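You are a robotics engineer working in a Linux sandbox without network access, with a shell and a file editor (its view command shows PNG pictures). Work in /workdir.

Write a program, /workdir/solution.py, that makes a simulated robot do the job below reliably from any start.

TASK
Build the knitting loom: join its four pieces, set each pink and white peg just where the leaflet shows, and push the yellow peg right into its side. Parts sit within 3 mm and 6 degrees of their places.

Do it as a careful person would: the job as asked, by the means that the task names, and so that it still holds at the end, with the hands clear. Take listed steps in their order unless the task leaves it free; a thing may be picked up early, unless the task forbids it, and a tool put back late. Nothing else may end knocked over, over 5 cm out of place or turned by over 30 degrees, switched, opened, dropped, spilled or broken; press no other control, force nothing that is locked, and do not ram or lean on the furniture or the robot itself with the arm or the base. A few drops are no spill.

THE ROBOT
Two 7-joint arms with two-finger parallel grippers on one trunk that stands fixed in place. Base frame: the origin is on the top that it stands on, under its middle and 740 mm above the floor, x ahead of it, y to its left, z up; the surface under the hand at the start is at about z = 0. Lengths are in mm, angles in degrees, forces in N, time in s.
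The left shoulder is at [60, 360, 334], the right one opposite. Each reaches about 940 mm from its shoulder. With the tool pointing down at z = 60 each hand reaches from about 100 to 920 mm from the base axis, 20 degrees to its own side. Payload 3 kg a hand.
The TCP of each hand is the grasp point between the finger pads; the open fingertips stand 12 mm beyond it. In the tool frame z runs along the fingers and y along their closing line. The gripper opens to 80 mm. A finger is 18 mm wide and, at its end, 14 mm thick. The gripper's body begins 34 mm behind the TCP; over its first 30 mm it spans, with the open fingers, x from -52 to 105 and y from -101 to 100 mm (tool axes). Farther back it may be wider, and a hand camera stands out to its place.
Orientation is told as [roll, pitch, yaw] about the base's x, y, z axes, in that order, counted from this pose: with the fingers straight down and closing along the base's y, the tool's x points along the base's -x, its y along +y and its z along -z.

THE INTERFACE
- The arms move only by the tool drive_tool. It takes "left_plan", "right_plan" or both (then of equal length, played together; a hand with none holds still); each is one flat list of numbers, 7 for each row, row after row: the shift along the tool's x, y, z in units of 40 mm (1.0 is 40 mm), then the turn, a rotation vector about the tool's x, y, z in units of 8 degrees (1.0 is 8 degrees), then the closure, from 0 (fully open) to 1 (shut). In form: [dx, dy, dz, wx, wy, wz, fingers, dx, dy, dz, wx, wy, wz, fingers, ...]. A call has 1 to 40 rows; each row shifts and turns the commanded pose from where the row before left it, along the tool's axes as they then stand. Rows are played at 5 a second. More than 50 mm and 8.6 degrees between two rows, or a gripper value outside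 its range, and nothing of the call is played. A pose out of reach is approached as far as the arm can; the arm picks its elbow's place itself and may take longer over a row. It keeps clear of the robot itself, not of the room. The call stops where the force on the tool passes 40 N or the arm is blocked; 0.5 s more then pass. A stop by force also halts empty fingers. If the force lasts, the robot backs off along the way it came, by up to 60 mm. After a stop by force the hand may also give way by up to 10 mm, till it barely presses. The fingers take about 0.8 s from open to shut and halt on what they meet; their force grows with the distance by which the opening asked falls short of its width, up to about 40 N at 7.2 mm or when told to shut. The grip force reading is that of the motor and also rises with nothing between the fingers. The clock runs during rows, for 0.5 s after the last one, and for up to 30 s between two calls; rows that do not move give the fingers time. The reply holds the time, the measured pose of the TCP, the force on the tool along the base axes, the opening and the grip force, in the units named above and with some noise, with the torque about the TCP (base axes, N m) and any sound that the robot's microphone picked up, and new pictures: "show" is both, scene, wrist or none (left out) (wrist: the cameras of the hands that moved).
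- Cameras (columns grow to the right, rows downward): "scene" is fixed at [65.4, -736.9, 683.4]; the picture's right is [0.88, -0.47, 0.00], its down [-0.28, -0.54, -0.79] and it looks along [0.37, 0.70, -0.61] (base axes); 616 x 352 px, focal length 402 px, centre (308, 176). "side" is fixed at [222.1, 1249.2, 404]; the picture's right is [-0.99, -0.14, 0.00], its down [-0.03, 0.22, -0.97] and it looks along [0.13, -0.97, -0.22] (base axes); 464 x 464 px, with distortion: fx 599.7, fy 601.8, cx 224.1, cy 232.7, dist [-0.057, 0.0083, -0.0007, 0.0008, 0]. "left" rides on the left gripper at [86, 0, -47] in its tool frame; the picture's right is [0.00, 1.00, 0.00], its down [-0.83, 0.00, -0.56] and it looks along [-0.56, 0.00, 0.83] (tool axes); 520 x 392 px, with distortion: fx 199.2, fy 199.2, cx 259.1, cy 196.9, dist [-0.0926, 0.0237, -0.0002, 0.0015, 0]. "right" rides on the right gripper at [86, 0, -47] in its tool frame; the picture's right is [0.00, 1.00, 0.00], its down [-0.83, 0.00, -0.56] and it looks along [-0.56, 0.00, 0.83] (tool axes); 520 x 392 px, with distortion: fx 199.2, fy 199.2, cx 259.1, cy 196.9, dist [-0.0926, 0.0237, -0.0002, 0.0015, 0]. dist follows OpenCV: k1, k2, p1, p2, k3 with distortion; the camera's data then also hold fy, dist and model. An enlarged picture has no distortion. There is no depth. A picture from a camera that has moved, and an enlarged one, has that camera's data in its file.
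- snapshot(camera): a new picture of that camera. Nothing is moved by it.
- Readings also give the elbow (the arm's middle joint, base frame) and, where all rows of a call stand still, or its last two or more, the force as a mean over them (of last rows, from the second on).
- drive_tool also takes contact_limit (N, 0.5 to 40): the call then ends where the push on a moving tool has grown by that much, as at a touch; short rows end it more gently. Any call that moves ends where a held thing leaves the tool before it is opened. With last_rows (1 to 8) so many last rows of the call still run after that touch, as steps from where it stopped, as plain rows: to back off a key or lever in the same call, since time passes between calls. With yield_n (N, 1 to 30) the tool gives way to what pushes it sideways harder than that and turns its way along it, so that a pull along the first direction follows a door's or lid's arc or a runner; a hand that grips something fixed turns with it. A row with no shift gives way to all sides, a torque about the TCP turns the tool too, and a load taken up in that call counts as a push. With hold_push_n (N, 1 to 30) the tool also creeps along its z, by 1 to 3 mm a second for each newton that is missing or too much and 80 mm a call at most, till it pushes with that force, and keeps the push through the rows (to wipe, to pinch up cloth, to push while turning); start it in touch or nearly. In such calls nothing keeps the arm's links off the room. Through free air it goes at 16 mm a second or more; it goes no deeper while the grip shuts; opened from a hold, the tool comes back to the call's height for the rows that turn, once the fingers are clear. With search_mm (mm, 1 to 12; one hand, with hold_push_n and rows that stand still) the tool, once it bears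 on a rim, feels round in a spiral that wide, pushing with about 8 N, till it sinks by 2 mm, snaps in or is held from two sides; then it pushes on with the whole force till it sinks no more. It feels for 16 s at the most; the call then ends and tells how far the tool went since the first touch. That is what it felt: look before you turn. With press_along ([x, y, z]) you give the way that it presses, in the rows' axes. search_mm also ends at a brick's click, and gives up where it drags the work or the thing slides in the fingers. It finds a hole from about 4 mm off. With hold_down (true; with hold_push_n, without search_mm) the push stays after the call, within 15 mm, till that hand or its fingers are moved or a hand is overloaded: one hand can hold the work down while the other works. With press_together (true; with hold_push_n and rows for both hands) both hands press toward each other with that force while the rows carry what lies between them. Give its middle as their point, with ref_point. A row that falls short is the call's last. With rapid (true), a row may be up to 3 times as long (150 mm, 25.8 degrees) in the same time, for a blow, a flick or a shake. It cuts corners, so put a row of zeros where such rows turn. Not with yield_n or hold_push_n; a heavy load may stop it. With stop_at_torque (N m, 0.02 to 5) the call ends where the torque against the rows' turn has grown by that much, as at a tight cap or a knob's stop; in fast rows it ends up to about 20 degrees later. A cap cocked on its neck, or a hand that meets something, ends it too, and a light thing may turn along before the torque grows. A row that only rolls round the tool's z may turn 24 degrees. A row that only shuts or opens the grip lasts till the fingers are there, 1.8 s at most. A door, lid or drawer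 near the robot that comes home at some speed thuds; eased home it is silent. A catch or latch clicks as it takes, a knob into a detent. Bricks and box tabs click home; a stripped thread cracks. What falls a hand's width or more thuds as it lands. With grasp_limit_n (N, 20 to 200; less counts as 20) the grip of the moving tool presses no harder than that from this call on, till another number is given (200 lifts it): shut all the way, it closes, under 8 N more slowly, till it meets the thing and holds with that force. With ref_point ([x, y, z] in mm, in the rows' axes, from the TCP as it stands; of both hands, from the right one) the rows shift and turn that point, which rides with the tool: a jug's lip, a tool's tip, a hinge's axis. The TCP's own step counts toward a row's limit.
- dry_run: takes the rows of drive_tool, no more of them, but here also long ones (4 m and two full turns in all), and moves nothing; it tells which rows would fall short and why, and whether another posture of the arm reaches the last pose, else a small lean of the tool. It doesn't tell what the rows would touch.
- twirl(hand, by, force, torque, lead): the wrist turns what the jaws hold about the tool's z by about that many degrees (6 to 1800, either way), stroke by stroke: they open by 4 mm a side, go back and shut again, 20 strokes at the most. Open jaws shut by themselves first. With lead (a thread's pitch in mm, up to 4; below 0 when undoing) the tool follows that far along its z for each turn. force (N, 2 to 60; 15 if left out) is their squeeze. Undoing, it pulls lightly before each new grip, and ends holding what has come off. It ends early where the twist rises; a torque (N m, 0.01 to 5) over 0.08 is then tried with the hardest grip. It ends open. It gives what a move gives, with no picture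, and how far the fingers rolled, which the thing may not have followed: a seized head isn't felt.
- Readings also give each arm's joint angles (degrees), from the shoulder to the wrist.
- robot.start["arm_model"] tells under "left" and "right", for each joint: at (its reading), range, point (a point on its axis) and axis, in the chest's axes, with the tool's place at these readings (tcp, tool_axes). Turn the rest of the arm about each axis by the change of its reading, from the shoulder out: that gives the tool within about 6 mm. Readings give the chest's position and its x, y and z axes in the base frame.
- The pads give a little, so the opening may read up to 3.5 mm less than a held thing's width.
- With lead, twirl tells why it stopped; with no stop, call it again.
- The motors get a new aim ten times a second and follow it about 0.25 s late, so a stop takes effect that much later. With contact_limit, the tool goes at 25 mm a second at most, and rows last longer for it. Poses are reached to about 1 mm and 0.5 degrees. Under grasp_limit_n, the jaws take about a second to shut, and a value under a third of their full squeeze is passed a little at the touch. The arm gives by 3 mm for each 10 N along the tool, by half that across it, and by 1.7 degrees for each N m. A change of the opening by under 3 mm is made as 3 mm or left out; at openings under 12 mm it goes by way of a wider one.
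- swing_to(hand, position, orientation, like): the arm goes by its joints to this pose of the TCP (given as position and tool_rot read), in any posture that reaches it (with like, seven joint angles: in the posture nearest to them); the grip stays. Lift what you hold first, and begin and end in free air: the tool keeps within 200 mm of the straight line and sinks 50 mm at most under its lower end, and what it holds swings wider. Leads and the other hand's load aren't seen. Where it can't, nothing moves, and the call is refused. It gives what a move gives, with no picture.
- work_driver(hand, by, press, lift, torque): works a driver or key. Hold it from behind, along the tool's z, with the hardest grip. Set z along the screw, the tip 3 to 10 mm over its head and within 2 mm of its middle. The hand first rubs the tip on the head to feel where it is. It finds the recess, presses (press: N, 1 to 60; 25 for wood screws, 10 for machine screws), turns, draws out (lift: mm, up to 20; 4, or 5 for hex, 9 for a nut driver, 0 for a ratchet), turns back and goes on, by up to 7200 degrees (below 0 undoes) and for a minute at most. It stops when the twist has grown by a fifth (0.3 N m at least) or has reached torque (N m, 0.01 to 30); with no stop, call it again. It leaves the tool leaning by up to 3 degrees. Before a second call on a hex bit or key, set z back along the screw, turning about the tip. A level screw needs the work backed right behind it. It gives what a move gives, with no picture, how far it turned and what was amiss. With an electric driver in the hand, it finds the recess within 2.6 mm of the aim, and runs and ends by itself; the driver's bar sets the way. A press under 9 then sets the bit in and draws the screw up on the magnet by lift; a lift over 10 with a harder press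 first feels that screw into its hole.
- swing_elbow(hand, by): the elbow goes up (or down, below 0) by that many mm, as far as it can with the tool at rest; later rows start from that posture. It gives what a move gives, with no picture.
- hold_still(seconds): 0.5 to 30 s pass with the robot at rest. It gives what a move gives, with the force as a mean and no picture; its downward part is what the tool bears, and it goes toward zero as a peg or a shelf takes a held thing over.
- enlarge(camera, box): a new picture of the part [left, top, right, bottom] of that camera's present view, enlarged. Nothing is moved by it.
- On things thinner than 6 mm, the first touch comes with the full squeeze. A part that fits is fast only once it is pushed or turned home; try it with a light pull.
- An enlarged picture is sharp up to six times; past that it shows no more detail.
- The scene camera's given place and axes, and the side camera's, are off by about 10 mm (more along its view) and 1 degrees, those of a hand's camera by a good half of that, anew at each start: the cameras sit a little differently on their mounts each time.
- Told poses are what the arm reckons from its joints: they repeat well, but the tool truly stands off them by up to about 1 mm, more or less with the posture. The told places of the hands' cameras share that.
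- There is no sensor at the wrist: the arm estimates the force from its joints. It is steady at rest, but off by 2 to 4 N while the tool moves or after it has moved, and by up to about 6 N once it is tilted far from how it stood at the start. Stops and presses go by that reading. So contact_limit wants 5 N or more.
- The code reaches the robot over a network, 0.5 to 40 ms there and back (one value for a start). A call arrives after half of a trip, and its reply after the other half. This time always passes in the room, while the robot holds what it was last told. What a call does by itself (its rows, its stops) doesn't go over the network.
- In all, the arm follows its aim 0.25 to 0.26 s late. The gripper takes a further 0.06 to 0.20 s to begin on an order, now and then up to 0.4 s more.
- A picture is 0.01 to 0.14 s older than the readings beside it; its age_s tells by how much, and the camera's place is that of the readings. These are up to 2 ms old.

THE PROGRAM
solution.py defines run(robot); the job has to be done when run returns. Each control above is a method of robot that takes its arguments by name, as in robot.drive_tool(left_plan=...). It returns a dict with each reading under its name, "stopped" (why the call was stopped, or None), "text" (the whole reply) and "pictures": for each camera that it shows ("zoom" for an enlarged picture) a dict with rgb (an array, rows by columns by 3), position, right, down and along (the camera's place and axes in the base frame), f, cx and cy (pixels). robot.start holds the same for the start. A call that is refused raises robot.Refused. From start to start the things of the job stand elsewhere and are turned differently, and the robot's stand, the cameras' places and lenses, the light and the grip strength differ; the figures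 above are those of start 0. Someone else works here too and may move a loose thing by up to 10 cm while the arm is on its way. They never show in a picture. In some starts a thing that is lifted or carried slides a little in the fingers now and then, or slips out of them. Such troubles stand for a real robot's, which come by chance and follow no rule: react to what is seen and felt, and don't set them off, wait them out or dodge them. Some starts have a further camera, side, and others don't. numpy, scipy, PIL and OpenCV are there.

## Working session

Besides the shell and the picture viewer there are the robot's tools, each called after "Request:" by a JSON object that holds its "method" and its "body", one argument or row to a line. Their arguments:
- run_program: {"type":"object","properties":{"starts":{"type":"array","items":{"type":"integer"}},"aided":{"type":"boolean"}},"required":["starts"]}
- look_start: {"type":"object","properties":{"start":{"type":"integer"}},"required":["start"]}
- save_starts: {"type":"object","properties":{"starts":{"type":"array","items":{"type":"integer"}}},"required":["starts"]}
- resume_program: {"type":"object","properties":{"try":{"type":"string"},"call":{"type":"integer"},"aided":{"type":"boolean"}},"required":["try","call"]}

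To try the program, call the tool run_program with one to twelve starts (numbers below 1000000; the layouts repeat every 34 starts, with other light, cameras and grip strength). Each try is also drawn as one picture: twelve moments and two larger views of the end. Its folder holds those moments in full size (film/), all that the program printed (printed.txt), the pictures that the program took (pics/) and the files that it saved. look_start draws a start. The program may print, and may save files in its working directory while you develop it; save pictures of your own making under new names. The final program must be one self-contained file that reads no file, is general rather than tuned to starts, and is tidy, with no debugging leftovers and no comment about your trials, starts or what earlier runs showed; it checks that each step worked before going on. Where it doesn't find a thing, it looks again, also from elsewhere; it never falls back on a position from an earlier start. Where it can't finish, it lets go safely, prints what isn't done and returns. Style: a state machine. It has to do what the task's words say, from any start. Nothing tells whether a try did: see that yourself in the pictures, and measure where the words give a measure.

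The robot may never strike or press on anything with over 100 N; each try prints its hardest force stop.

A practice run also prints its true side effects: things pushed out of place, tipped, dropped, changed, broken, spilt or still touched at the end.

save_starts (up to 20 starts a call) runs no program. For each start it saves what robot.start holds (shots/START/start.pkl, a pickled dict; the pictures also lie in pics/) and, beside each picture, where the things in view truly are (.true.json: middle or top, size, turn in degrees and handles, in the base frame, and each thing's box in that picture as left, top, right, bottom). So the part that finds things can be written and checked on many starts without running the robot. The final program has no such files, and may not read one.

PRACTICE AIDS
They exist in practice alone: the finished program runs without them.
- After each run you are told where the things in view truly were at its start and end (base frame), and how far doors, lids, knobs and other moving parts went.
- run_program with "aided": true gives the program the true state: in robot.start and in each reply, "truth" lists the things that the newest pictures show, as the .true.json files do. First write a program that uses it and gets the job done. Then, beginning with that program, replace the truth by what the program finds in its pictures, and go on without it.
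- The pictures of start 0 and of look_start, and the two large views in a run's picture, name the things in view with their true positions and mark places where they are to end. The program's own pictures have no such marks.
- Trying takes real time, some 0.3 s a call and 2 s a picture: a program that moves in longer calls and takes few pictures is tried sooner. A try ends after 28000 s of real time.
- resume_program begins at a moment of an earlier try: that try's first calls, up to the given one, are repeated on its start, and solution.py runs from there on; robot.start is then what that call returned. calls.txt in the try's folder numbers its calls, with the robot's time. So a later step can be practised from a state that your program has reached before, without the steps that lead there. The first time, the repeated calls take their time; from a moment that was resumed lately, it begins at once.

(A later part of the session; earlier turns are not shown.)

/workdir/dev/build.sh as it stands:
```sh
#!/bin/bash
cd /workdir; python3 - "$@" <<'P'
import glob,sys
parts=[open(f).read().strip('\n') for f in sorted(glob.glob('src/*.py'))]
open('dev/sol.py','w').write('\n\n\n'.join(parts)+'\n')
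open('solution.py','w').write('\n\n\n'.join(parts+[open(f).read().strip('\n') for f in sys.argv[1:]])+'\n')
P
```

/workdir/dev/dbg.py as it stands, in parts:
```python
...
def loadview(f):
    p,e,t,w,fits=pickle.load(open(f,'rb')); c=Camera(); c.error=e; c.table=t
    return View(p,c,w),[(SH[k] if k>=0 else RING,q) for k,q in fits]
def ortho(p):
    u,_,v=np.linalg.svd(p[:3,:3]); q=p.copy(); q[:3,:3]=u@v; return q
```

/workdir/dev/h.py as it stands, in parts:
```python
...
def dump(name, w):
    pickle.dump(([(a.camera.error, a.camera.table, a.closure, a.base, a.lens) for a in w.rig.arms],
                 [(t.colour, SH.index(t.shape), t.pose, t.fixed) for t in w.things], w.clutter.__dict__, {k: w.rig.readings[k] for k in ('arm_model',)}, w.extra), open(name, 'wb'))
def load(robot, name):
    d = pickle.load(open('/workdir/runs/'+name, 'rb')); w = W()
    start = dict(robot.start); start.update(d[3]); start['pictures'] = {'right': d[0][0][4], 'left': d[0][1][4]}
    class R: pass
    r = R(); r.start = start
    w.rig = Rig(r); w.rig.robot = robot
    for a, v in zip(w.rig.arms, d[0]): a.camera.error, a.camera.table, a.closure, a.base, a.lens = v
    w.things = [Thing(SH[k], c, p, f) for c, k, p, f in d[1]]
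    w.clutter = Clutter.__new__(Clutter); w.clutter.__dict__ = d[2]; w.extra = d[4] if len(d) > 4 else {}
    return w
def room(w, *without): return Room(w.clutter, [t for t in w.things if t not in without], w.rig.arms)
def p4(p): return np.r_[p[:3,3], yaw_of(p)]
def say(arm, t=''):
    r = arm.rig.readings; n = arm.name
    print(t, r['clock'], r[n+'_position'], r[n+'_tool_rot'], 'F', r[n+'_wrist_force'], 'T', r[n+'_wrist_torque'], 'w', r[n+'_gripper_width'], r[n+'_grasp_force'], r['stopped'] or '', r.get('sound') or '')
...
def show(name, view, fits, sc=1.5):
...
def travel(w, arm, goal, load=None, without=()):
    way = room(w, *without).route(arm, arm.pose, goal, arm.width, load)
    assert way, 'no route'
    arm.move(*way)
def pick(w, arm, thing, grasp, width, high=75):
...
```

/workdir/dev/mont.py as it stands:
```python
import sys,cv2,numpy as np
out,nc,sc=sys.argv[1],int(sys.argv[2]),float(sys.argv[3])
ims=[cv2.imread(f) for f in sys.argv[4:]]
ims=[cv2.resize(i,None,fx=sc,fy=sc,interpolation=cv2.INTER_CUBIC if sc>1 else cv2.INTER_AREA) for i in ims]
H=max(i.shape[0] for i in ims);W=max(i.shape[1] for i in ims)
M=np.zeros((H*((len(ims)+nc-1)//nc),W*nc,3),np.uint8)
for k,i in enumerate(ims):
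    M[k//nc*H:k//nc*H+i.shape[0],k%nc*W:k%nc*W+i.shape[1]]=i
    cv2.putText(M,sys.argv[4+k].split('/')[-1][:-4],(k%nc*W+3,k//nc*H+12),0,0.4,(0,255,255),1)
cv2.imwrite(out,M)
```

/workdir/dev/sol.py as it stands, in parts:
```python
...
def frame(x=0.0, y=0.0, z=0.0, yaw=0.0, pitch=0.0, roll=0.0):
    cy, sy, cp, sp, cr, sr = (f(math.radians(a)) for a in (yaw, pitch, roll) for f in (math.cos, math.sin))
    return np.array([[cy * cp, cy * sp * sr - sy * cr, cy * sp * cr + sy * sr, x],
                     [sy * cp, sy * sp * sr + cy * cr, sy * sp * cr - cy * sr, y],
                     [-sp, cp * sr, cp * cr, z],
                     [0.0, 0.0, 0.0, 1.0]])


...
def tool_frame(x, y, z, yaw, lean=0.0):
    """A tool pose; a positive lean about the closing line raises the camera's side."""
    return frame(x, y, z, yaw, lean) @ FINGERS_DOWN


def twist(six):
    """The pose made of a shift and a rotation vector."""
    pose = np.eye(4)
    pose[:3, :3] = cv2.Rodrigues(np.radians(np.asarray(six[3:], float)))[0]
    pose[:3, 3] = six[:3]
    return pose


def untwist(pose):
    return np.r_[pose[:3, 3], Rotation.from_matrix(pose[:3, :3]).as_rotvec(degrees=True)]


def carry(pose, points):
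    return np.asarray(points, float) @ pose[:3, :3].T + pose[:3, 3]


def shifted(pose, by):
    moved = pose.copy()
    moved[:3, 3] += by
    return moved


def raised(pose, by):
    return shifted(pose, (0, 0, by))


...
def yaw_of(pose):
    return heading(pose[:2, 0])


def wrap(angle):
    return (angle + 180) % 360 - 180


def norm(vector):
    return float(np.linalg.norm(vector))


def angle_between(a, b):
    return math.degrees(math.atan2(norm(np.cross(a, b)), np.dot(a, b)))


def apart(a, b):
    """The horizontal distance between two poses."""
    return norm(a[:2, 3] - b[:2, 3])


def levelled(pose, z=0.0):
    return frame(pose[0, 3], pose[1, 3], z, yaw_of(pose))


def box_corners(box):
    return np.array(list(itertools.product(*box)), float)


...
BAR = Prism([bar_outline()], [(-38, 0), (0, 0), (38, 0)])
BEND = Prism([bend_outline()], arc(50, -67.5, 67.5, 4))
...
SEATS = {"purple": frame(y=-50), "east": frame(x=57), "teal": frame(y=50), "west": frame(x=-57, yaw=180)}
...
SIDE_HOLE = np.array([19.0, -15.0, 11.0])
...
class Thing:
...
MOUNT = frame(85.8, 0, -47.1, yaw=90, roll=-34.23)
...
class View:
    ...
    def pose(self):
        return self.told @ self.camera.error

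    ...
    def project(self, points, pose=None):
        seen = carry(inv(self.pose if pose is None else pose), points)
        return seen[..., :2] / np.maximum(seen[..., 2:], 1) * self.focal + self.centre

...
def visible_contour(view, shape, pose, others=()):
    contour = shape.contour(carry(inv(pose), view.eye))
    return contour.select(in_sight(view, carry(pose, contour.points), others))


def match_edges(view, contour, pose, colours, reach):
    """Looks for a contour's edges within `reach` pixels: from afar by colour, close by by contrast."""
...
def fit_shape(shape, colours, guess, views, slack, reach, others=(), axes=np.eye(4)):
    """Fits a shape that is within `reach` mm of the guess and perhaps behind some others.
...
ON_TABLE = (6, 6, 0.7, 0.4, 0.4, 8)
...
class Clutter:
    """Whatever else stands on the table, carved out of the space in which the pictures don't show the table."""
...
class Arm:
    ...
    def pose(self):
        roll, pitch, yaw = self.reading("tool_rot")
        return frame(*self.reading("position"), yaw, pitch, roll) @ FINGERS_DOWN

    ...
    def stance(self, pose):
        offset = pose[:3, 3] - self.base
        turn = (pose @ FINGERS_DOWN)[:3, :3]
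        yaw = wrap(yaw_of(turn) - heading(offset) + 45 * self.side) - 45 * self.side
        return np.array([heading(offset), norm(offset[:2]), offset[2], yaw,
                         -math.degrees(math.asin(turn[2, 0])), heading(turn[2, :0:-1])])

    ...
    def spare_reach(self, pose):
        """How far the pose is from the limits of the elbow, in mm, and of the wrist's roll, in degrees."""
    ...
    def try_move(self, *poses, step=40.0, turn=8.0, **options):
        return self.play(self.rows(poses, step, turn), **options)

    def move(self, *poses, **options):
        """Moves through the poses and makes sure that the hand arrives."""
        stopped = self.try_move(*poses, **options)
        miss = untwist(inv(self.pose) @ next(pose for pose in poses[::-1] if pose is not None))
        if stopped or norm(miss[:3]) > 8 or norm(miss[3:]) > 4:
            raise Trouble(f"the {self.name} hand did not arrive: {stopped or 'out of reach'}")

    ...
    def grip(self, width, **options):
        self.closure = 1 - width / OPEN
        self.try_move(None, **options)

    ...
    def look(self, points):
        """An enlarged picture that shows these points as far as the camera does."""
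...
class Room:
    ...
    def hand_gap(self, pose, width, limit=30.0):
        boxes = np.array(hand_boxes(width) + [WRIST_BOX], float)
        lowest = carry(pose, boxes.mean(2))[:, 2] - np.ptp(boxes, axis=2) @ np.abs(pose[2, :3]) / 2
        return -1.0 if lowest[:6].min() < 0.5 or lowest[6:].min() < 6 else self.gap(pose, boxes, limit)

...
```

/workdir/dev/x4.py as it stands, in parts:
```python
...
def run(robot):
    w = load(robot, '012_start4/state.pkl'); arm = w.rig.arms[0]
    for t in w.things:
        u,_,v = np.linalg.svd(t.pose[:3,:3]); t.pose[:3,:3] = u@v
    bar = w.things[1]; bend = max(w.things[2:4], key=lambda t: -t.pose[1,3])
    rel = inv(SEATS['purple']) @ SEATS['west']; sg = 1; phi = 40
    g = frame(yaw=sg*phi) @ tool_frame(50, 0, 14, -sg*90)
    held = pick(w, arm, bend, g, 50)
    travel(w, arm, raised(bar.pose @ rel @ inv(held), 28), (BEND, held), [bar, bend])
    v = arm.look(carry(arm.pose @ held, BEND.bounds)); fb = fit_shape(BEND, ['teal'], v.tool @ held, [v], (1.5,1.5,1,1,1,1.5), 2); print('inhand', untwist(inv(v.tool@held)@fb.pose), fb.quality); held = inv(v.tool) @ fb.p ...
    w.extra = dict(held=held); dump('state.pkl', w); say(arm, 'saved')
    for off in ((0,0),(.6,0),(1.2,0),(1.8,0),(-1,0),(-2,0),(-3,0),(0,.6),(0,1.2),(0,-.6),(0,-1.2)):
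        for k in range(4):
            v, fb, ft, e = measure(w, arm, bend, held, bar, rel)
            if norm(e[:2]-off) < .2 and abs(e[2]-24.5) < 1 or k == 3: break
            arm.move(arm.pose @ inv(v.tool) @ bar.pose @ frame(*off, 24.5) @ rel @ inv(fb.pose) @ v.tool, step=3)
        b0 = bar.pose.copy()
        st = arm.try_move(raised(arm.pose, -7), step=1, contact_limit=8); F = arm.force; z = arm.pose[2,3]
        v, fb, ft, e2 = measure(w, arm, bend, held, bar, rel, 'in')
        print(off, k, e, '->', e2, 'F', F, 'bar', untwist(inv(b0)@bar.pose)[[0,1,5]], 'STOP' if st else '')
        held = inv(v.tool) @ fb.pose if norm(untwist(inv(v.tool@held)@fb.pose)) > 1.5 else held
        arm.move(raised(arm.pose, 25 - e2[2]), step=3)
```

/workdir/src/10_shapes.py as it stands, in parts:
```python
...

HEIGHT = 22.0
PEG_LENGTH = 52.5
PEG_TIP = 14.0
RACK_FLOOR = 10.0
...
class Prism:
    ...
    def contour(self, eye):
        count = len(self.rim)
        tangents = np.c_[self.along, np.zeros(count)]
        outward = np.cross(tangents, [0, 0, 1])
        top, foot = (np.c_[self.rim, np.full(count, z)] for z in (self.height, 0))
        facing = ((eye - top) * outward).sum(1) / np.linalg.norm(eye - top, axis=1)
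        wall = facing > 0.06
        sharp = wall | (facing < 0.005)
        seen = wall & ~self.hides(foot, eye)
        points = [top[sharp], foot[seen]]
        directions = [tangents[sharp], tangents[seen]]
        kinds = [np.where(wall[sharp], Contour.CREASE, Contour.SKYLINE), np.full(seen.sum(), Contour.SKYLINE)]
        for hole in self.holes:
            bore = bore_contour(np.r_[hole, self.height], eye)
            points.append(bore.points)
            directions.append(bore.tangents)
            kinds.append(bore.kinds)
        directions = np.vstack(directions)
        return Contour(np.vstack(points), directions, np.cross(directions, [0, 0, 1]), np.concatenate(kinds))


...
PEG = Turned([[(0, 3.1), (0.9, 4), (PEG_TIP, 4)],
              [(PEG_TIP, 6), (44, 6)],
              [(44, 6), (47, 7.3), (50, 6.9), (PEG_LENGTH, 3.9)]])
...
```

View /workdir/pics/m.png

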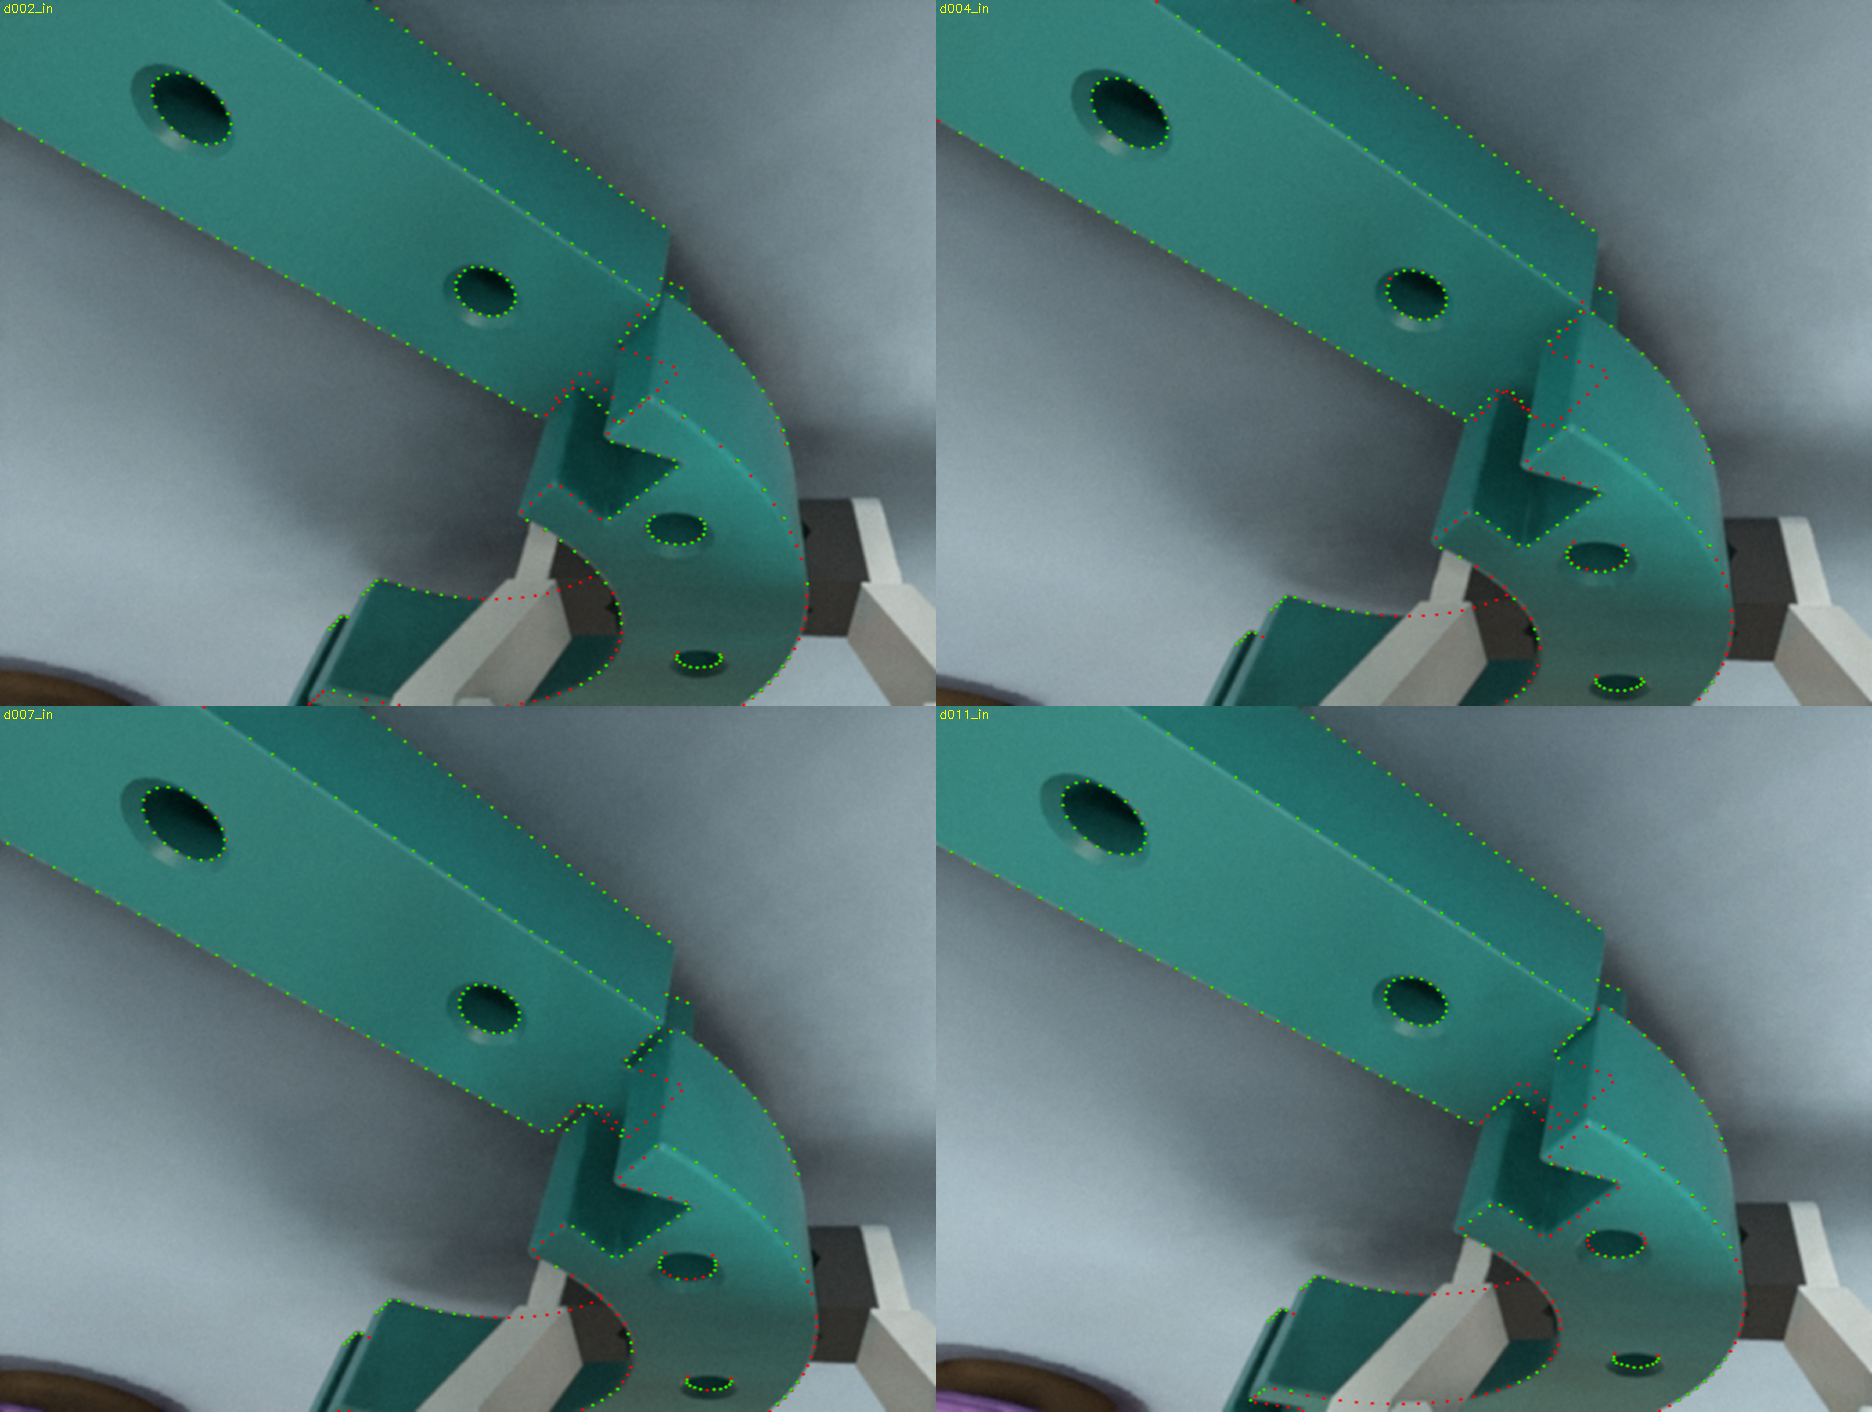

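```bash
cd /workdir
cd dev; cat > t_bev.py <<'E'
from dbg import *
import sol
fs=sorted(glob.glob('../runs/014_start4/d0*.pkl'))[:8]+sorted(glob.glob('../runs/012_start4/d0*.pkl'))+sorted(glob.glob('../runs/013_start4/d0*.pkl'))[1:2]
items=[]
for n in fs:
    v,f=loadview(n)
    for k,(s,p) in enumerate(f):
        o=[Thing(BEND,'teal',f[0][1])] if k else []
        items.append((v,s,fit_shape(s,['teal'],ortho(p),[v],(1.5,1.5,1,1,1,1.5),.5,o).pose,o))
# features: each matched point gets displacement basis
def feats(v,s,p,m):
    eye=carry(inv(p),v.eye); P=m.points; n=len(P); F=np.zeros((n,3,NP))
    for i,q in enumerate(P):
        if 20.5<q[2]<21.5:
            h=s.holes[np.argmin(np.linalg.norm(s.holes-q[:2],axis=1))]; F[i,:2,0]=(q[:2]-h)/4.1; F[i,2,1]=1; continue
        j=np.argmin(np.linalg.norm(s.rim-q[:2],axis=1)); out=np.r_[s.along[j][1],-s.along[j][0],0]; d=eye-q; up=np.array([0,0,1.])
        steep=d[2]>abs(d@out)
        if q[2]>21.5:
            if d@out/norm(d)>.06: F[i,:,2]=-up; F[i,:,3]=-out
            else: F[i,:,4]=-up if steep else -out
        else: F[i,:,5]=up if steep else -out
        x,y=abs(q[0]),abs(q[1])
        if s is BAR: k=6 if y>14.9 else 7 if x<56.95 else 8 if x>66.85 else 9
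        else:
            r=np.hypot(x,y); k=10 if r>64.8 else 11 if r<35.2 else 12 if x<.25 else 13 if x>10.25 else 14
        F[i,:,k]=out
    return F
names='hole_r hole_z crease_dn crease_in sky foot barW barL dtL dtFlank Rout Rin face sockD sockFlank'.split(); NP=len(names)
for free in ([], [4,5,2,3], list(range(NP))):
  mask=np.zeros(NP); mask[free]=1; x=np.zeros(NP); poses=[it[2] for it in items]
  M=[match_edges(v,visible_contour(v,s,p,o),p,['teal'],3) for (v,s,_,o),p in zip(items,poses)]
  Fs=[feats(it[0],it[1],p,m) for it,p,m in zip(items,poses,M)]
  def res(z):
      return np.concatenate([((m.view.project(carry(p@twist(z[NP+6*k:NP+6+6*k]),m.points+F@(z[:NP]*mask)))-m.pixels)*m.normals).sum(1) for k,(m,p,F) in enumerate(zip(M,poses,Fs))]+[z[:NP]*1.])
  r=least_squares(res,np.zeros(NP+6*len(items)),loss='soft_l1',f_scale=.3,max_nfev=25); x=r.x[:NP]*mask; poses=[p@twist(r.x[NP+6*k:NP+6+6*k]) for k,p in enumerate(poses)]
  print(round(r.cost,1),len(r.fun),np.median(abs(r.fun)).round(3),{n:round(float(a),2) for n,a in zip(names,x) if a})
  rel = inv(SEATS['purple']) @ SEATS['west']; jf = frame(-57, 0, 22)
  for k in range(1,15,2): print('   ',untwist(inv(poses[k+1] @ jf) @ poses[k] @ inv(rel) @ jf), poses[k+1][2,3].round(2), (inv(items[k][0].tool)@poses[k]@[38.3,32.1,14,1])[:3])
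E
python3 t_bev.py
```

```text
241.0 3076 0.287 {}
    [-0.57 -0.04 17.55  0.09 -0.41  0.31] -0.9 [-0.18  0.75  1.19]
    [-0.48  0.06 16.63 -0.15 -0.04  0.15] -0.82 [-0.22  0.74  1.22]
    [ 0.5   0.22 22.38 -1.25 -1.77 -0.17] -1.09 [-0.54  0.75  1.17]
    [ 0.42  0.48 22.27 -0.37 -1.93 -0.26] -1.13 [-0.46  0.77  1.09]
    [-1.98  0.65 17.06  0.01 -0.62 -0.57] -0.86 [-1.31  0.81  1.53]
    [-2.32  0.52 20.14 -0.22 -0.58  0.37] -0.52 [-0.54  0.73  1.14]
    [-2.66  0.45 20.2  -0.05 -0.44 -0.15] -0.19 [-0.55  0.71  1.11]
182.6 3076 0.204 {'crease_dn': 0.27, 'crease_in': -0.01, 'sky': 0.07, 'foot': 0.59}
    [-0.45 -0.25 17.49  0.47 -0.84  0.05] -0.7 [0.25 0.84 0.91]
    [-0.32 -0.2  16.64  0.27 -0.31 -0.01] -0.61 [0.17 0.82 0.95]
    [ 0.78 -0.16 22.4  -0.89 -2.19 -0.34] -0.83 [0.08 0.84 0.81]
    [ 0.76  0.05 22.34  0.02 -2.22 -0.38] -0.85 [0.16 0.85 0.73]
    [-1.61  0.29 17.17  0.46 -0.99 -0.7 ] -0.71 [-0.61  0.85  1.14]
    [-2.01  0.09 20.26  0.18 -0.98  0.22] -0.32 [0.14 0.84 0.76]
    [-2.32 -0.06 20.41  0.35 -0.77 -0.23] 0.03 [0.14 0.83 0.72]
174.0 3076 0.193 {'hole_r': -0.05, 'hole_z': 0.08, 'crease_dn': 0.18, 'crease_in': 0.0, 'sky': -0.0, 'foot': 0.6, 'barW': -0.05, 'barL': -0.02, 'dtL': -0.0, 'dtFlank': 0.02, 'Rout': 0.05, 'Rin': 0.01, 'face': 0.06, 'sockD': 0.05, 'sockFlank': 0.07}
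    [-0.53  0.07 17.23  0.35 -0.82  0.  ] -0.68 [0.07 0.81 1.06]
    [-0.4   0.1  16.4   0.14 -0.29 -0.06] -0.59 [-0.01  0.79  1.1 ]
    [ 0.7   0.18 22.13 -1.   -2.19 -0.39] -0.79 [-0.1   0.82  0.95]
    [ 0.68  0.4  22.07 -0.1  -2.22 -0.42] -0.81 [-0.02  0.83  0.87]
    [-1.66  0.55 17.03  0.32 -0.92 -0.68] -0.69 [-0.77  0.83  1.27]
    [-2.09  0.38 20.07  0.05 -0.93  0.2 ] -0.31 [-0.04  0.81  0.9 ]
    [-2.4   0.24 20.22  0.22 -0.69 -0.24] 0.04 [-0.05  0.8   0.86]
```

```bash
cd /workdir; python3 - <<'P'
s=open('src/10_shapes.py').read()
s=s.replace("""        top, foot = (np.c_[self.rim, np.full(count, z)] for z in (self.height, 0))
        facing = ((eye - top) * outward).sum(1) / np.linalg.norm(eye - top, axis=1)
        wall = facing > 0.06
""","""        top, foot = (np.c_[self.rim, np.full(count, z)] for z in (self.height, BEVEL))
        facing = ((eye - top) * outward).sum(1) / np.linalg.norm(eye - top, axis=1)
        wall = facing > 0.06
        top[wall, 2] -= BEVEL / 3
""").replace("HEIGHT = 22.0\n","HEIGHT = 22.0\nBEVEL = 0.6\n")
open('src/10_shapes.py','w').write(s)
s=open('dev/h.py').read()
s=s.replace("    w.clutter = Clutter.__new__","    for t in w.things:\n        u,_,v = np.linalg.svd(t.pose[:3,:3]); t.pose[:3,:3] = u@v\n    w.clutter = Clutter.__new__")
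open('dev/h.py','w').write(s)
P
cat > dev/x5.py <<'E'
def run(robot):
    w = load(robot, '012_start4/state.pkl'); arm = w.rig.arms[0]
    bar = w.things[1]
    pegs = [t for t in w.things if t.colour == 'white']; print([p4(p.pose)[:3] for p in pegs])
    pegs = [p for p in pegs if p.pose[2,3] > 5][:2] + [p for p in pegs if p.pose[2,3] < 5][:1]
    for peg, hole, off in zip(pegs, BAR.holes, ((0,0),(1.5,0),(0,2.5))):
        R = room(w, peg)
        gs = [tool_frame(0,0,38,y) for y in range(0,360,15)]
        g = max(gs, key=lambda g: min(R.hand_gap(peg.pose@g, 26),12) - 0.01*abs(arm.stance(peg.pose@g)[3]))
        held = pick(w, arm, peg, g, 26, 70)
        tgt = bar.pose @ frame(*hole, 22)
        y = max(range(0,360,15), key=lambda y: min(R.hand_gap(tgt@frame(z=-14,yaw=y)@g, 22),5) - .01*abs(arm.stance(tgt@frame(yaw=y)@g)[3]) - 0.1*abs(abs(wrap(2*(yaw_of(tgt@frame(yaw=y)@g)-yaw_of(bar.pose))))-90))
        travel(w, arm, tgt @ frame(z=8, yaw=y) @ g, (PEG, held), [peg])
        for k in range(3):
            v = arm.look(np.vstack([carry(arm.pose @ held, PEG.bounds), carry(tgt, box_corners(((-25,25),(-25,25),(0,0))))]))
            fp = fit_shape(PEG, [peg.colour], v.tool @ held, [v], (1.5,.7,.5,.7,1.5,.1), 3, axes=v.tool); peg.pose = fp.pose
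            ft = fit_shape(BAR, ['teal'], bar.pose, [v], (3,3,.7,.4,.4,2), 2, [t for t in w.things if t.shape is PEG and apart(t.pose, tgt) < 100]); bar.pose = ft.pose
            tgt = bar.pose @ frame(*hole, 22)
            e = carry(inv(tgt), fp.pose[:3,3]); print('err', e, 'tilt', round(angle_between(fp.pose[:3,2],[0,0,1]),2), 'q', round(fp.quality,2), round(ft.quality,2), 'inhand', carry(inv(v.tool), fp.pose[:3,3]))
            if k == 0: show('peg', v, [(PEG, fp), (BAR, ft)])
            if k < 2: arm.move(shifted(arm.pose, carry(tgt, [*off, 3]) - fp.pose[:3,3]), step=3)
        for d in (6, 5, 5, 3):
            arm.try_move(raised(arm.pose, -d), step=1.5, contact_limit=12); say(arm, 'ins')
        arm.grip(24); arm.move(raised(arm.pose, 45))
        peg.pose = raised(tgt, -14)
        v = arm.look(np.vstack([carry(peg.pose, PEG.bounds), carry(tgt, box_corners(((-25,25),(-25,25),(0,0))))]))
        fp = fit_shape(PEG, [peg.colour], peg.pose, [v], (1,1,4,1,1,.1), 4, [bar]); show('set', v, [(PEG, fp)]); print('set', fp.pose[:3,3]-peg.pose[:3,3], fp.quality)
E
bash dev/build.sh dev/h.py dev/x5.py
```

```text
(no output)
```

Request:
{"method": "resume_program", "body": {
  "try": "012_start4",
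  "call": 62
}}

```text
start 4: the program ran to its end; ended at 150 s after 54 calls; force stops 0; side effects: none; picture: runs/015_start4/film.png
truly, at the start (base frame, mm): knitting loom bar middle [187.0, -614.0, 11.0], turned 130.0 degrees; knitting loom bar middle [365.0, -541.0, 11.0], turned -15.0 degrees; knitting loom bend middle [345.0, -335.0, 11.0], turned -142.0 degrees; knitting loom bend middle [354.0, -676.0, 11.0], turned 7.0 degrees; loom peg middle [114.0, -220.0, 26.0], turned 128.0 degrees; loom peg middle [288.0, -180.0, 36.0], turned -103.0 degrees; loom peg middle [341.0, -147.0, 36.0], turned -103.0 degrees; loom peg middle [330.0, -190.0, 36.0], turned -103.0 degrees; loom peg middle [383.0, -157.0, 36.0], turned -103.0 degrees; loom peg middle [373.0, -200.0, 36.0], turned -103.0 degrees; loom peg middle [426.0, -168.0, 36.0], turned -103.0 degrees; loom peg middle [283.0, -843.0, 36.0], turned -78.0 degrees; loom peg middle [159.0, -793.0, 26.0], turned -92.0 degrees; loom peg middle [326.0, -834.0, 36.0], turned -78.0 degrees; loom peg middle [336.0, -877.0, 36.0], turned -78.0 degrees; loom peg middle [369.0, -825.0, 36.0], turned -78.0 degrees
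truly, at the end (base frame, mm): knitting loom bar middle [187.0, -614.0, 11.0], turned 130.0 degrees; knitting loom bar middle [382.0, -20.0, 11.0], turned 91.0 degrees; knitting loom bend middle [345.0, -335.0, 11.0], turned -142.0 degrees; knitting loom bend middle [354.0, -676.0, 11.0], turned 7.0 degrees; loom peg middle [114.0, -220.0, 26.0], turned 128.0 degrees; loom peg middle [288.0, -180.0, 36.0], turned -103.0 degrees; loom peg middle [341.0, -147.0, 36.0], turned -103.0 degrees; loom peg middle [330.0, -190.0, 36.0], turned -103.0 degrees; loom peg middle [383.0, -157.0, 36.0], turned -103.0 degrees; loom peg middle [373.0, -200.0, 36.0], turned -103.0 degrees; loom peg middle [426.0, -168.0, 36.0], turned -103.0 degrees; loom peg middle [283.0, -843.0, 36.0], turned -77.0 degrees; loom peg middle [159.0, -793.0, 26.0], turned -92.0 degrees; loom peg middle [382.0, -20.0, 34.0], turned 85.0 degrees; loom peg middle [335.0, -877.0, 36.0], turned -77.0 degrees; loom peg middle [381.0, 18.0, 34.0], turned 0.0 degrees
2  0.01 38.48]
err [ 0.65 -0.23  3.1 ] tilt 0.1 q 1.0 0.97 inhand [ 0.01 -0.02 38.49]
err [-0.68  0.09  3.2 ] tilt 0.35 q 1.0 0.99 inhand [ 0.11 -0.02 38.37]
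ins 88.3 [379.3, 18.0, 57.1] [0.0, -0.1, 44.8] F [-2.1, -1.4, 0.6] T [0.17, -0.2, 0.18] w 11.3 23.0  
ins 89.6 [379.5, 17.8, 51.7] [0.0, -0.1, 44.8] F [0.4, -2.2, 0.3] T [0.15, 0.03, 0.22] w 11.3 23.1  
ins 90.9 [379.6, 17.8, 47.3] [0.0, -0.1, 44.9] F [1.2, -3.1, -0.2] T [0.21, 0.1, 0.19] w 11.3 23.5  
ins 92.1 [379.8, 18.0, 46.4] [0.0, -0.2, 44.9] F [0.5, -3.6, 6.5] T [0.33, 0.09, 0.17] w 11.3 23.1  
set [0.56 0.18 1.32] 0.8817204301075269
refit [ 1.13  1.18  0.5  -0.13 -0.1   0.59] 0.9883720930232558
down 105.1 [325.7, -832.5, 49.1] [-0.1, -0.2, -116.3] F [1.1, -2.2, 0.6] T [0.35, 0.06, 0.09] w 27.3 0.1  
shut 106.2 [325.7, -832.4, 49.0] [-0.1, -0.2, -116.3] F [1.1, -2.1, 0.8] T [0.35, 0.06, 0.08] w 11.6 22.4  
err [ 0.83 -1.74  5.55] tilt 0.7 q 1.0 0.95 inhand [-0.92 -0.02 38.78]
err [1.49 0.07 2.57] tilt 0.53 q 1.0 0.92 inhand [-0.95  0.01 38.77]
err [1.67 0.1  2.7 ] tilt 0.48 q 1.0 0.96 inhand [-0.88 -0.02 38.75]
ins 116.8 [379.5, -22.2, 57.2] [-0.1, 0.0, 45.5] F [1.5, -1.6, 0.6] T [0.13, 0.19, 0.18] w 11.6 22.8  
ins 118.2 [378.9, -21.9, 52.7] [-0.1, 0.0, 45.6] F [1.5, -1.5, 1.2] T [0.15, 0.05, 0.14] w 11.6 22.8  
ins 119.5 [379.2, -22.2, 47.8] [-0.1, 0.0, 45.5] F [0.2, -1.7, 2.1] T [0.05, -0.05, 0.17] w 11.6 23.1  
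ins 120.6 [379.6, -22.0, 46.8] [-0.1, -0.1, 45.5] F [-0.5, -2.9, 7.4] T [0.15, 0.08, 0.26] w 11.6 23.0  
set [ 0.18 -1.9   1.49] 0.8478260869565217
refit [-0.41  0.84  0.35  0.2   0.05  1.3 ] 0.9252336448598131
down 132.6 [500.6, -773.0, 40.0] [-0.1, -0.2, -42.2] F [1.1, -1.9, 0.1] T [0.18, 0.06, 0.05] w 26.7 0.0  
shut 133.6 [501.5, -772.3, 39.7] [-0.1, -0.2, -42.2] F [0.7, -1.5, 0.2] T [0.14, -0.03, 0.08] w 12.2 22.9  
err [-1.48  2.11  5.82] tilt 0.72 q 1.0 0.93 inhand [-0.93  0.19 39.39]
err [-0.24  2.35  3.04] tilt 0.69 q 0.99 0.9 inhand [-0.8   0.08 39.32]
err [-0.12  2.42  3.03] tilt 0.65 q 1.0 0.9 inhand [-0.81  0.12 39.31]
ins 144.0 [381.6, -59.7, 59.4] [-0.1, 0.0, 44.9] F [-0.9, -1.1, 2.6] T [0.13, -0.08, 0.31] w 11.9 23.0  
ins 145.3 [381.7, -60.8, 53.2] [-0.1, 0.0, 44.8] F [0.6, -1.5, 0.7] T [0.11, -0.08, 0.19] w 11.9 22.7  
ins 146.7 [382.0, -60.5, 49.2] [-0.1, 0.0, 44.9] F [-0.3, -2.3, 2.1] T [0.26, 0.03, 0.18] w 11.9 23.3  
ins 147.8 [382.0, -60.1, 47.1] [-0.2, 0.0, 44.8] F [0.2, -2.4, 3.7] T [0.04, -0.12, 0.09] w 11.9 23.1  
set [ 1.96 -0.59  1.3 ] 0.8695652173913043
```

```bash
cd /workdir
cat > dev/x6.py <<'E'
def side_look(w, bar, turn, name):
    hole = bar.pose @ frame(yaw=turn) @ frame(*SIDE_HOLE); R = room(w); best = None
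    for arm in w.rig.arms[:1]:
      for az, dy, lean in itertools.product((0,-20,20,-35,35), (0,-30,30,-55,55), (0, 20)):
        d = yaw_of(hole) + 90 + az
        eye = hole[:3,3] + carry(frame(yaw=d), [-170, 0, 190])
        tool = tool_frame(*eye, d+dy, lean) @ frame(*-MOUNT[:3,3])
        if arm.spare_reach(tool) > 10 and R.hand_gap(tool, 80) >= 25:
            c = abs(az)*2+abs(dy)+lean
            if best is None or c < best[0]: best = (c, arm, tool, az, dy, lean)
    if best is None: print('no vantage'); return
    print(best[3:]); travel(w, best[1], best[2]); v = best[1].look(carry(bar.pose, BAR.bounds))
    f = fit_shape(BAR, ['purple'], bar.pose, [v], ON_TABLE, 5); show(name, v, [])
def run(robot):
    w = load(robot, '011_start4/state.pkl'); arm = w.rig.arms[0]
    bar = w.things[0]; yellow, cradle = w.things[-2:]
    side_look(w, bar, 0, 'a'); side_look(w, bar, 180, 'b')
    gs = [tool_frame(0, 0, 14, y, l) for y in (0,180) for l in (15,)]
    g = max(gs, key=lambda g: min(arm.spare_reach(raised(bar.pose@g, h)) for h in (0, 110))); print(arm.stance(bar.pose@g))
    held = pick(w, arm, bar, g, 50)
    site = frame(380, -20, 0, 0)
    goal = site @ frame(yaw=90+180*(arm.spare_reach(site@frame(yaw=90)@inv(held))<10))
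    travel(w, arm, raised(goal @ inv(held), 4), (BAR, held), [bar]); say(arm, 'above')
    v = arm.look(carry(arm.pose @ held, BAR.bounds)); f = fit_shape(BAR, ['purple'], v.tool @ held, [v], (2,.5,1,1,2,1), 4); show('held', v, [(BAR, f)]); print('in hand', untwist(inv(v.tool@held)@f.pose), f.quality)
    arm.move(raised(goal @ inv(held), 0), step=2); say(arm, 'down'); bar.pose = levelled(arm.pose @ held)
    arm.grip(50); arm.move(raised(arm.pose, 75))
    v = arm.look(carry(bar.pose, BAR.bounds)); f = fit_shape(BAR, ['purple'], bar.pose, [v], ON_TABLE, 6); print('laid', untwist(inv(bar.pose)@f.pose), f.quality); bar.pose = levelled(f.pose)
    side_look(w, bar, 0, 'c'); side_look(w, bar, 180, 'd')
    print(p4(bar.pose), yellow.pose)
    dump('state.pkl', w)
E
bash dev/build.sh dev/h.py dev/x6.py
```

```text
(no output)
```

Request:
{"method": "resume_program", "body": {
  "try": "011_start4",
  "call": 51
}}

```text
start 4: the program crashed; ended at 68 s after 8 calls; force stops 1, the hardest at 40 N; side effects: none; picture: runs/016_start4/film.png
truly, at the start (base frame, mm): knitting loom bar middle [187.0, -614.0, 11.0], turned 130.0 degrees; knitting loom bar middle [365.0, -541.0, 11.0], turned -15.0 degrees; knitting loom bend middle [345.0, -335.0, 11.0], turned -142.0 degrees; knitting loom bend middle [354.0, -676.0, 11.0], turned 7.0 degrees; loom peg middle [114.0, -220.0, 26.0], turned 128.0 degrees; loom peg middle [288.0, -180.0, 36.0], turned -103.0 degrees; loom peg middle [341.0, -147.0, 36.0], turned -103.0 degrees; loom peg middle [330.0, -190.0, 36.0], turned -103.0 degrees; loom peg middle [383.0, -157.0, 36.0], turned -103.0 degrees; loom peg middle [373.0, -200.0, 36.0], turned -103.0 degrees; loom peg middle [426.0, -168.0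, 36.0], turned -103.0 degrees; loom peg middle [283.0, -843.0, 36.0], turned -78.0 degrees; loom peg middle [159.0, -793.0, 26.0], turned -92.0 degrees; loom peg middle [326.0, -834.0, 36.0], turned -78.0 degrees; loom peg middle [336.0, -877.0, 36.0], turned -78.0 degrees; loom peg middle [369.0, -825.0, 36.0], turned -78.0 degrees
truly, at the end (base frame, mm): knitting loom bar middle [187.0, -614.0, 11.0], turned 130.0 degrees; knitting loom bar middle [365.0, -541.0, 11.0], turned -15.0 degrees; knitting loom bend middle [345.0, -335.0, 11.0], turned -142.0 degrees; knitting loom bend middle [354.0, -676.0, 11.0], turned 7.0 degrees; loom peg middle [288.0, -180.0, 36.0], turned -103.0 degrees; loom peg middle [341.0, -147.0, 36.0], turned -103.0 degrees; loom peg middle [330.0, -190.0, 36.0], turned -103.0 degrees; loom peg middle [383.0, -157.0, 36.0], turned -103.0 degrees; loom peg middle [373.0, -200.0, 36.0], turned -103.0 degrees; loom peg middle [426.0, -168.0, 36.0], turned -103.0 degrees; loom peg middle [283.0, -843.0, 36.0], turned -78.0 degrees; loom peg middle [159.0, -793.0, 26.0], turned -92.0 degrees; loom peg middle [326.0, -834.0, 36.0], turned -78.0 degrees; loom peg middle [336.0, -877.0, 36.0], turned -78.0 degrees; loom peg middle [369.0, -825.0, 36.0], turned -78.0 degrees; loom peg middle [379.0, -868.0, 36.0], turned -78.0 degrees
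(0, 30, 20)
(0, 0, 0)
[-63.51 284.05  14.    13.12  15.     0.  ]
refit [-0.08  0.19 -0.46 -0.12  0.06 -0.01] 0.9656652360515021
Traceback (most recent call last):
  File "solution.py", line 1166, in run
    held = pick(w, arm, bar, g, 50)
  File "solution.py", line 1142, in pick
    arm.move(arm.pose @ inv(v.tool) @ thing.pose @ grasp, step=20); say(arm, 'down')
    ~~~~~~~~^^^^^^^^^^^^^^^^^^^^^^^^^^^^^^^^^^^^^^^^^^^^^^^^^^^^^^
  File "solution.py", line 999, in move
    raise Trouble(f"the {self.name} hand did not arrive: {stopped or 'out of reach'}")
<run_path>.Trouble: the right hand did not arrive: stopped in row 4 (right hand): the force on the tool passed its limit at 40 N (the readings are from after the stop); the commanded pose is now the measured one
```

```bash
cd /workdir; python3 dev/mont.py pics/m.png 3 0.8 runs/016_start4/d0*.png runs/015_start4/d00[23]*.png; tail -1 runs/016_start4/calls.txt
```

```text
59 68.2 s drive_tool
```

View /workdir/pics/m.png

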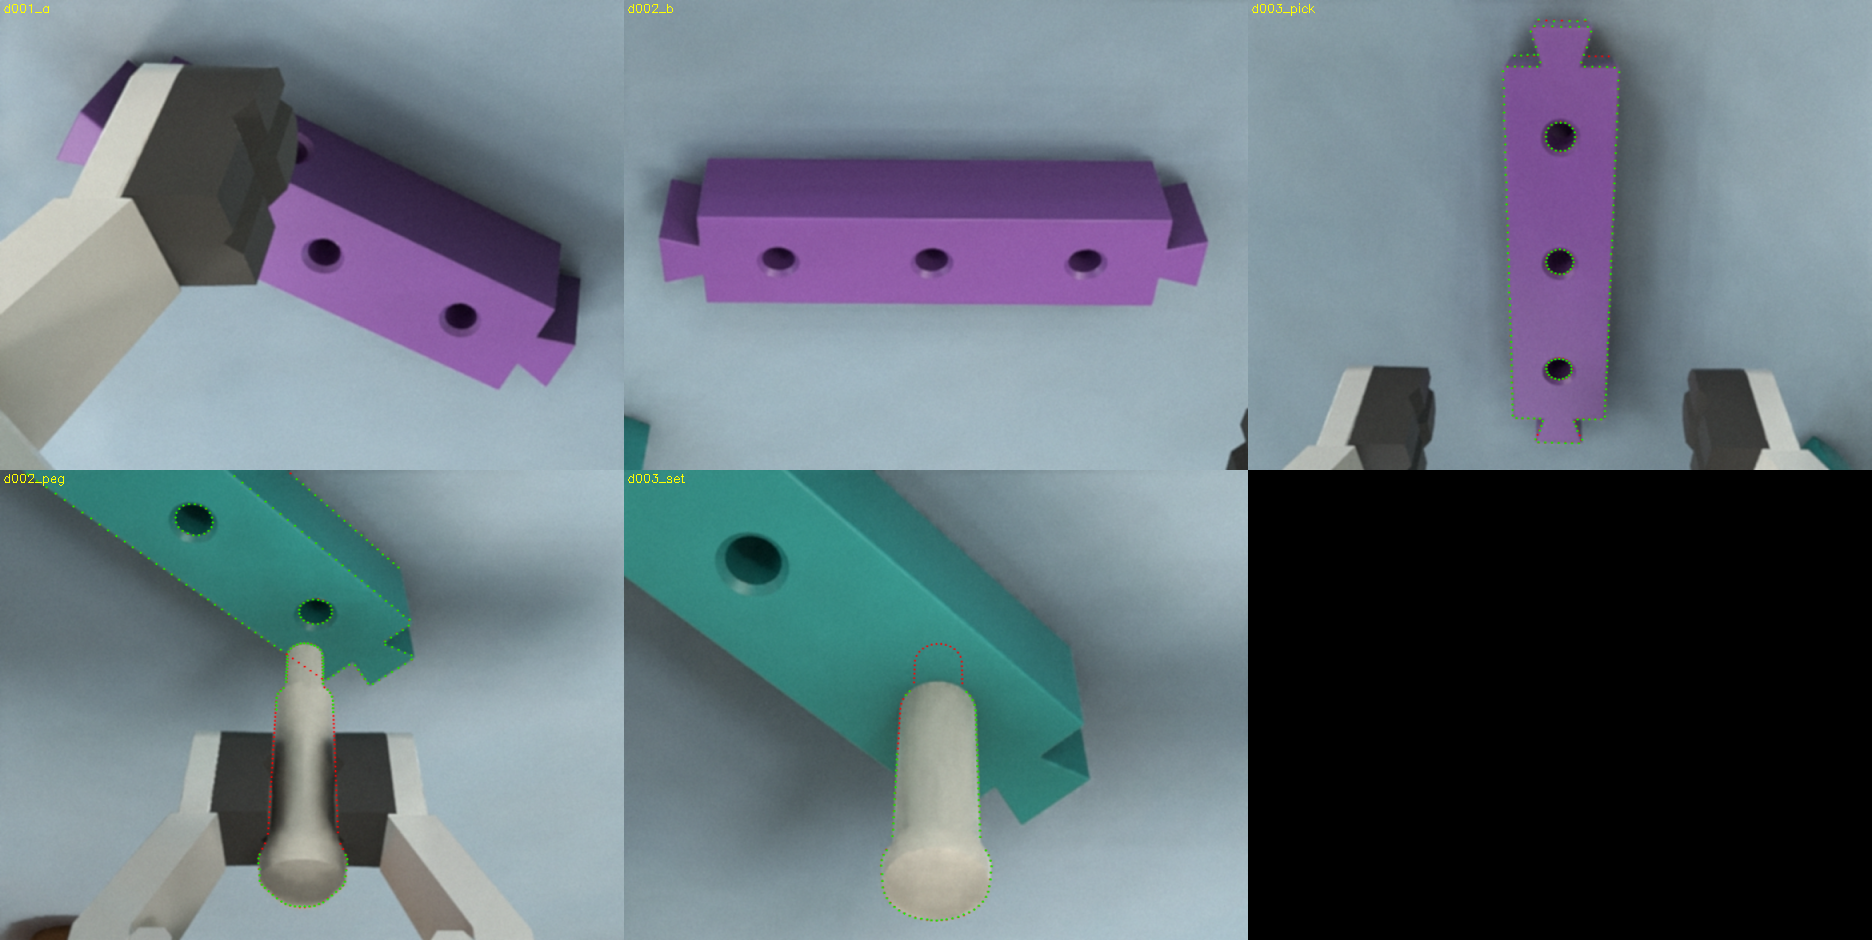

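```bash
cd /workdir; sed -i 's/gs = \[tool_frame(0, 0, 14, y, l)/gs = [tool_frame(0, 0, 16.5, y, l)/; s/        if arm.spare_reach(tool) > 10 and R.hand_gap(tool, 80) >= 25:/        q = carry(inv(tool @ MOUNT), hole[:3,3]); q = q \/ q[2]\n        if -.7 < q[1] < .2 and abs(q[0]) < .9 and arm.spare_reach(tool) > 10 and R.hand_gap(tool, 80) >= 25:/' dev/x6.py; bash dev/build.sh dev/h.py dev/x6.py
```

```text
(no output)
```

Request:
{"method": "resume_program", "body": {
  "try": "011_start4",
  "call": 51
}}

```text
start 4: the program ran to its end; ended at 90 s after 19 calls; force stops 0; side effects: none; picture: runs/017_start4/film.png
truly, at the start (base frame, mm): knitting loom bar middle [187.0, -614.0, 11.0], turned 130.0 degrees; knitting loom bar middle [365.0, -541.0, 11.0], turned -15.0 degrees; knitting loom bend middle [345.0, -335.0, 11.0], turned -142.0 degrees; knitting loom bend middle [354.0, -676.0, 11.0], turned 7.0 degrees; loom peg middle [114.0, -220.0, 26.0], turned 128.0 degrees; loom peg middle [288.0, -180.0, 36.0], turned -103.0 degrees; loom peg middle [341.0, -147.0, 36.0], turned -103.0 degrees; loom peg middle [330.0, -190.0, 36.0], turned -103.0 degrees; loom peg middle [383.0, -157.0, 36.0], turned -103.0 degrees; loom peg middle [373.0, -200.0, 36.0], turned -103.0 degrees; loom peg middle [426.0, -168.0, 36.0], turned -103.0 degrees; loom peg middle [283.0, -843.0, 36.0], turned -78.0 degrees; loom peg middle [159.0, -793.0, 26.0], turned -92.0 degrees; loom peg middle [326.0, -834.0, 36.0], turned -78.0 degrees; loom peg middle [336.0, -877.0, 36.0], turned -78.0 degrees; loom peg middle [369.0, -825.0, 36.0], turned -78.0 degrees
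truly, at the end (base frame, mm): knitting loom bar middle [380.0, -20.0, 11.0], turned -90.0 degrees; knitting loom bar middle [365.0, -541.0, 11.0], turned -15.0 degrees; knitting loom bend middle [345.0, -335.0, 11.0], turned -142.0 degrees; knitting loom bend middle [354.0, -676.0, 11.0], turned 7.0 degrees; loom peg middle [114.0, -220.0, 26.0], turned 128.0 degrees; loom peg middle [288.0, -180.0, 36.0], turned -103.0 degrees; loom peg middle [341.0, -147.0, 36.0], turned -103.0 degrees; loom peg middle [330.0, -190.0, 36.0], turned -103.0 degrees; loom peg middle [383.0, -157.0, 36.0], turned -103.0 degrees; loom peg middle [373.0, -200.0, 36.0], turned -103.0 degrees; loom peg middle [426.0, -168.0, 36.0], turned -103.0 degrees; loom peg middle [283.0, -843.0, 36.0], turned -78.0 degrees; loom peg middle [159.0, -793.0, 26.0], turned -92.0 degrees; loom peg middle [326.0, -834.0, 36.0], turned -78.0 degrees; loom peg middle [336.0, -877.0, 36.0], turned -78.0 degrees; loom peg middle [369.0, -825.0, 36.0], turned -78.0 degrees
(0, 55, 0)
(0, 0, 0)
[-63.51 284.05  16.5   13.12  15.     0.  ]
refit [-0.04  0.08 -0.46 -0.04 -0.01 -0.03] 0.9613733905579399
down 66.8 [185.9, -613.7, 17.4] [-0.3, 14.8, -50.5] F [0.7, 0.3, 1.6] T [0.01, 0.01, 0.14] w 49.9 0.0  
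shut 67.9 [185.9, -613.7, 17.3] [-0.3, 14.8, -50.5] F [0.8, 0.2, 1.5] T [0.02, 0.02, 0.15] w 29.9 22.5  
above 74.9 [379.7, -21.1, 23.3] [-0.5, 14.3, 89.7] F [0.0, -1.6, 1.1] T [0.21, 0.11, 0.19] w 29.9 22.9  
in hand [ 0.91  0.06  0.02  0.11 -0.11 -0.06] 0.9759036144578314
down 76.3 [380.5, -21.4, 17.4] [-0.2, 14.9, 90.2] F [0.0, -3.2, 0.6] T [0.3, -0.09, 0.18] w 29.9 22.8  
laid [ 0.99  0.32 -0.3  -0.04 -0.19 -0.04] 0.9699570815450643
(0, 0, 0)
(0, 0, 0)
[380.67 -21.52   0.   -89.78] [[  -0.     -0.05    1.    408.31]
 [   0.      1.      0.05 -697.79]
 [  -1.      0.     -0.     16.45]
 [   0.      0.      0.      1.  ]]
```

```bash
cd /workdir; python3 dev/mont.py pics/m.png 3 0.8 runs/017_start4/d0*.png; tail -1 runs/017_start4/calls.txt
```

```text
70 89.8 s enlarge
```

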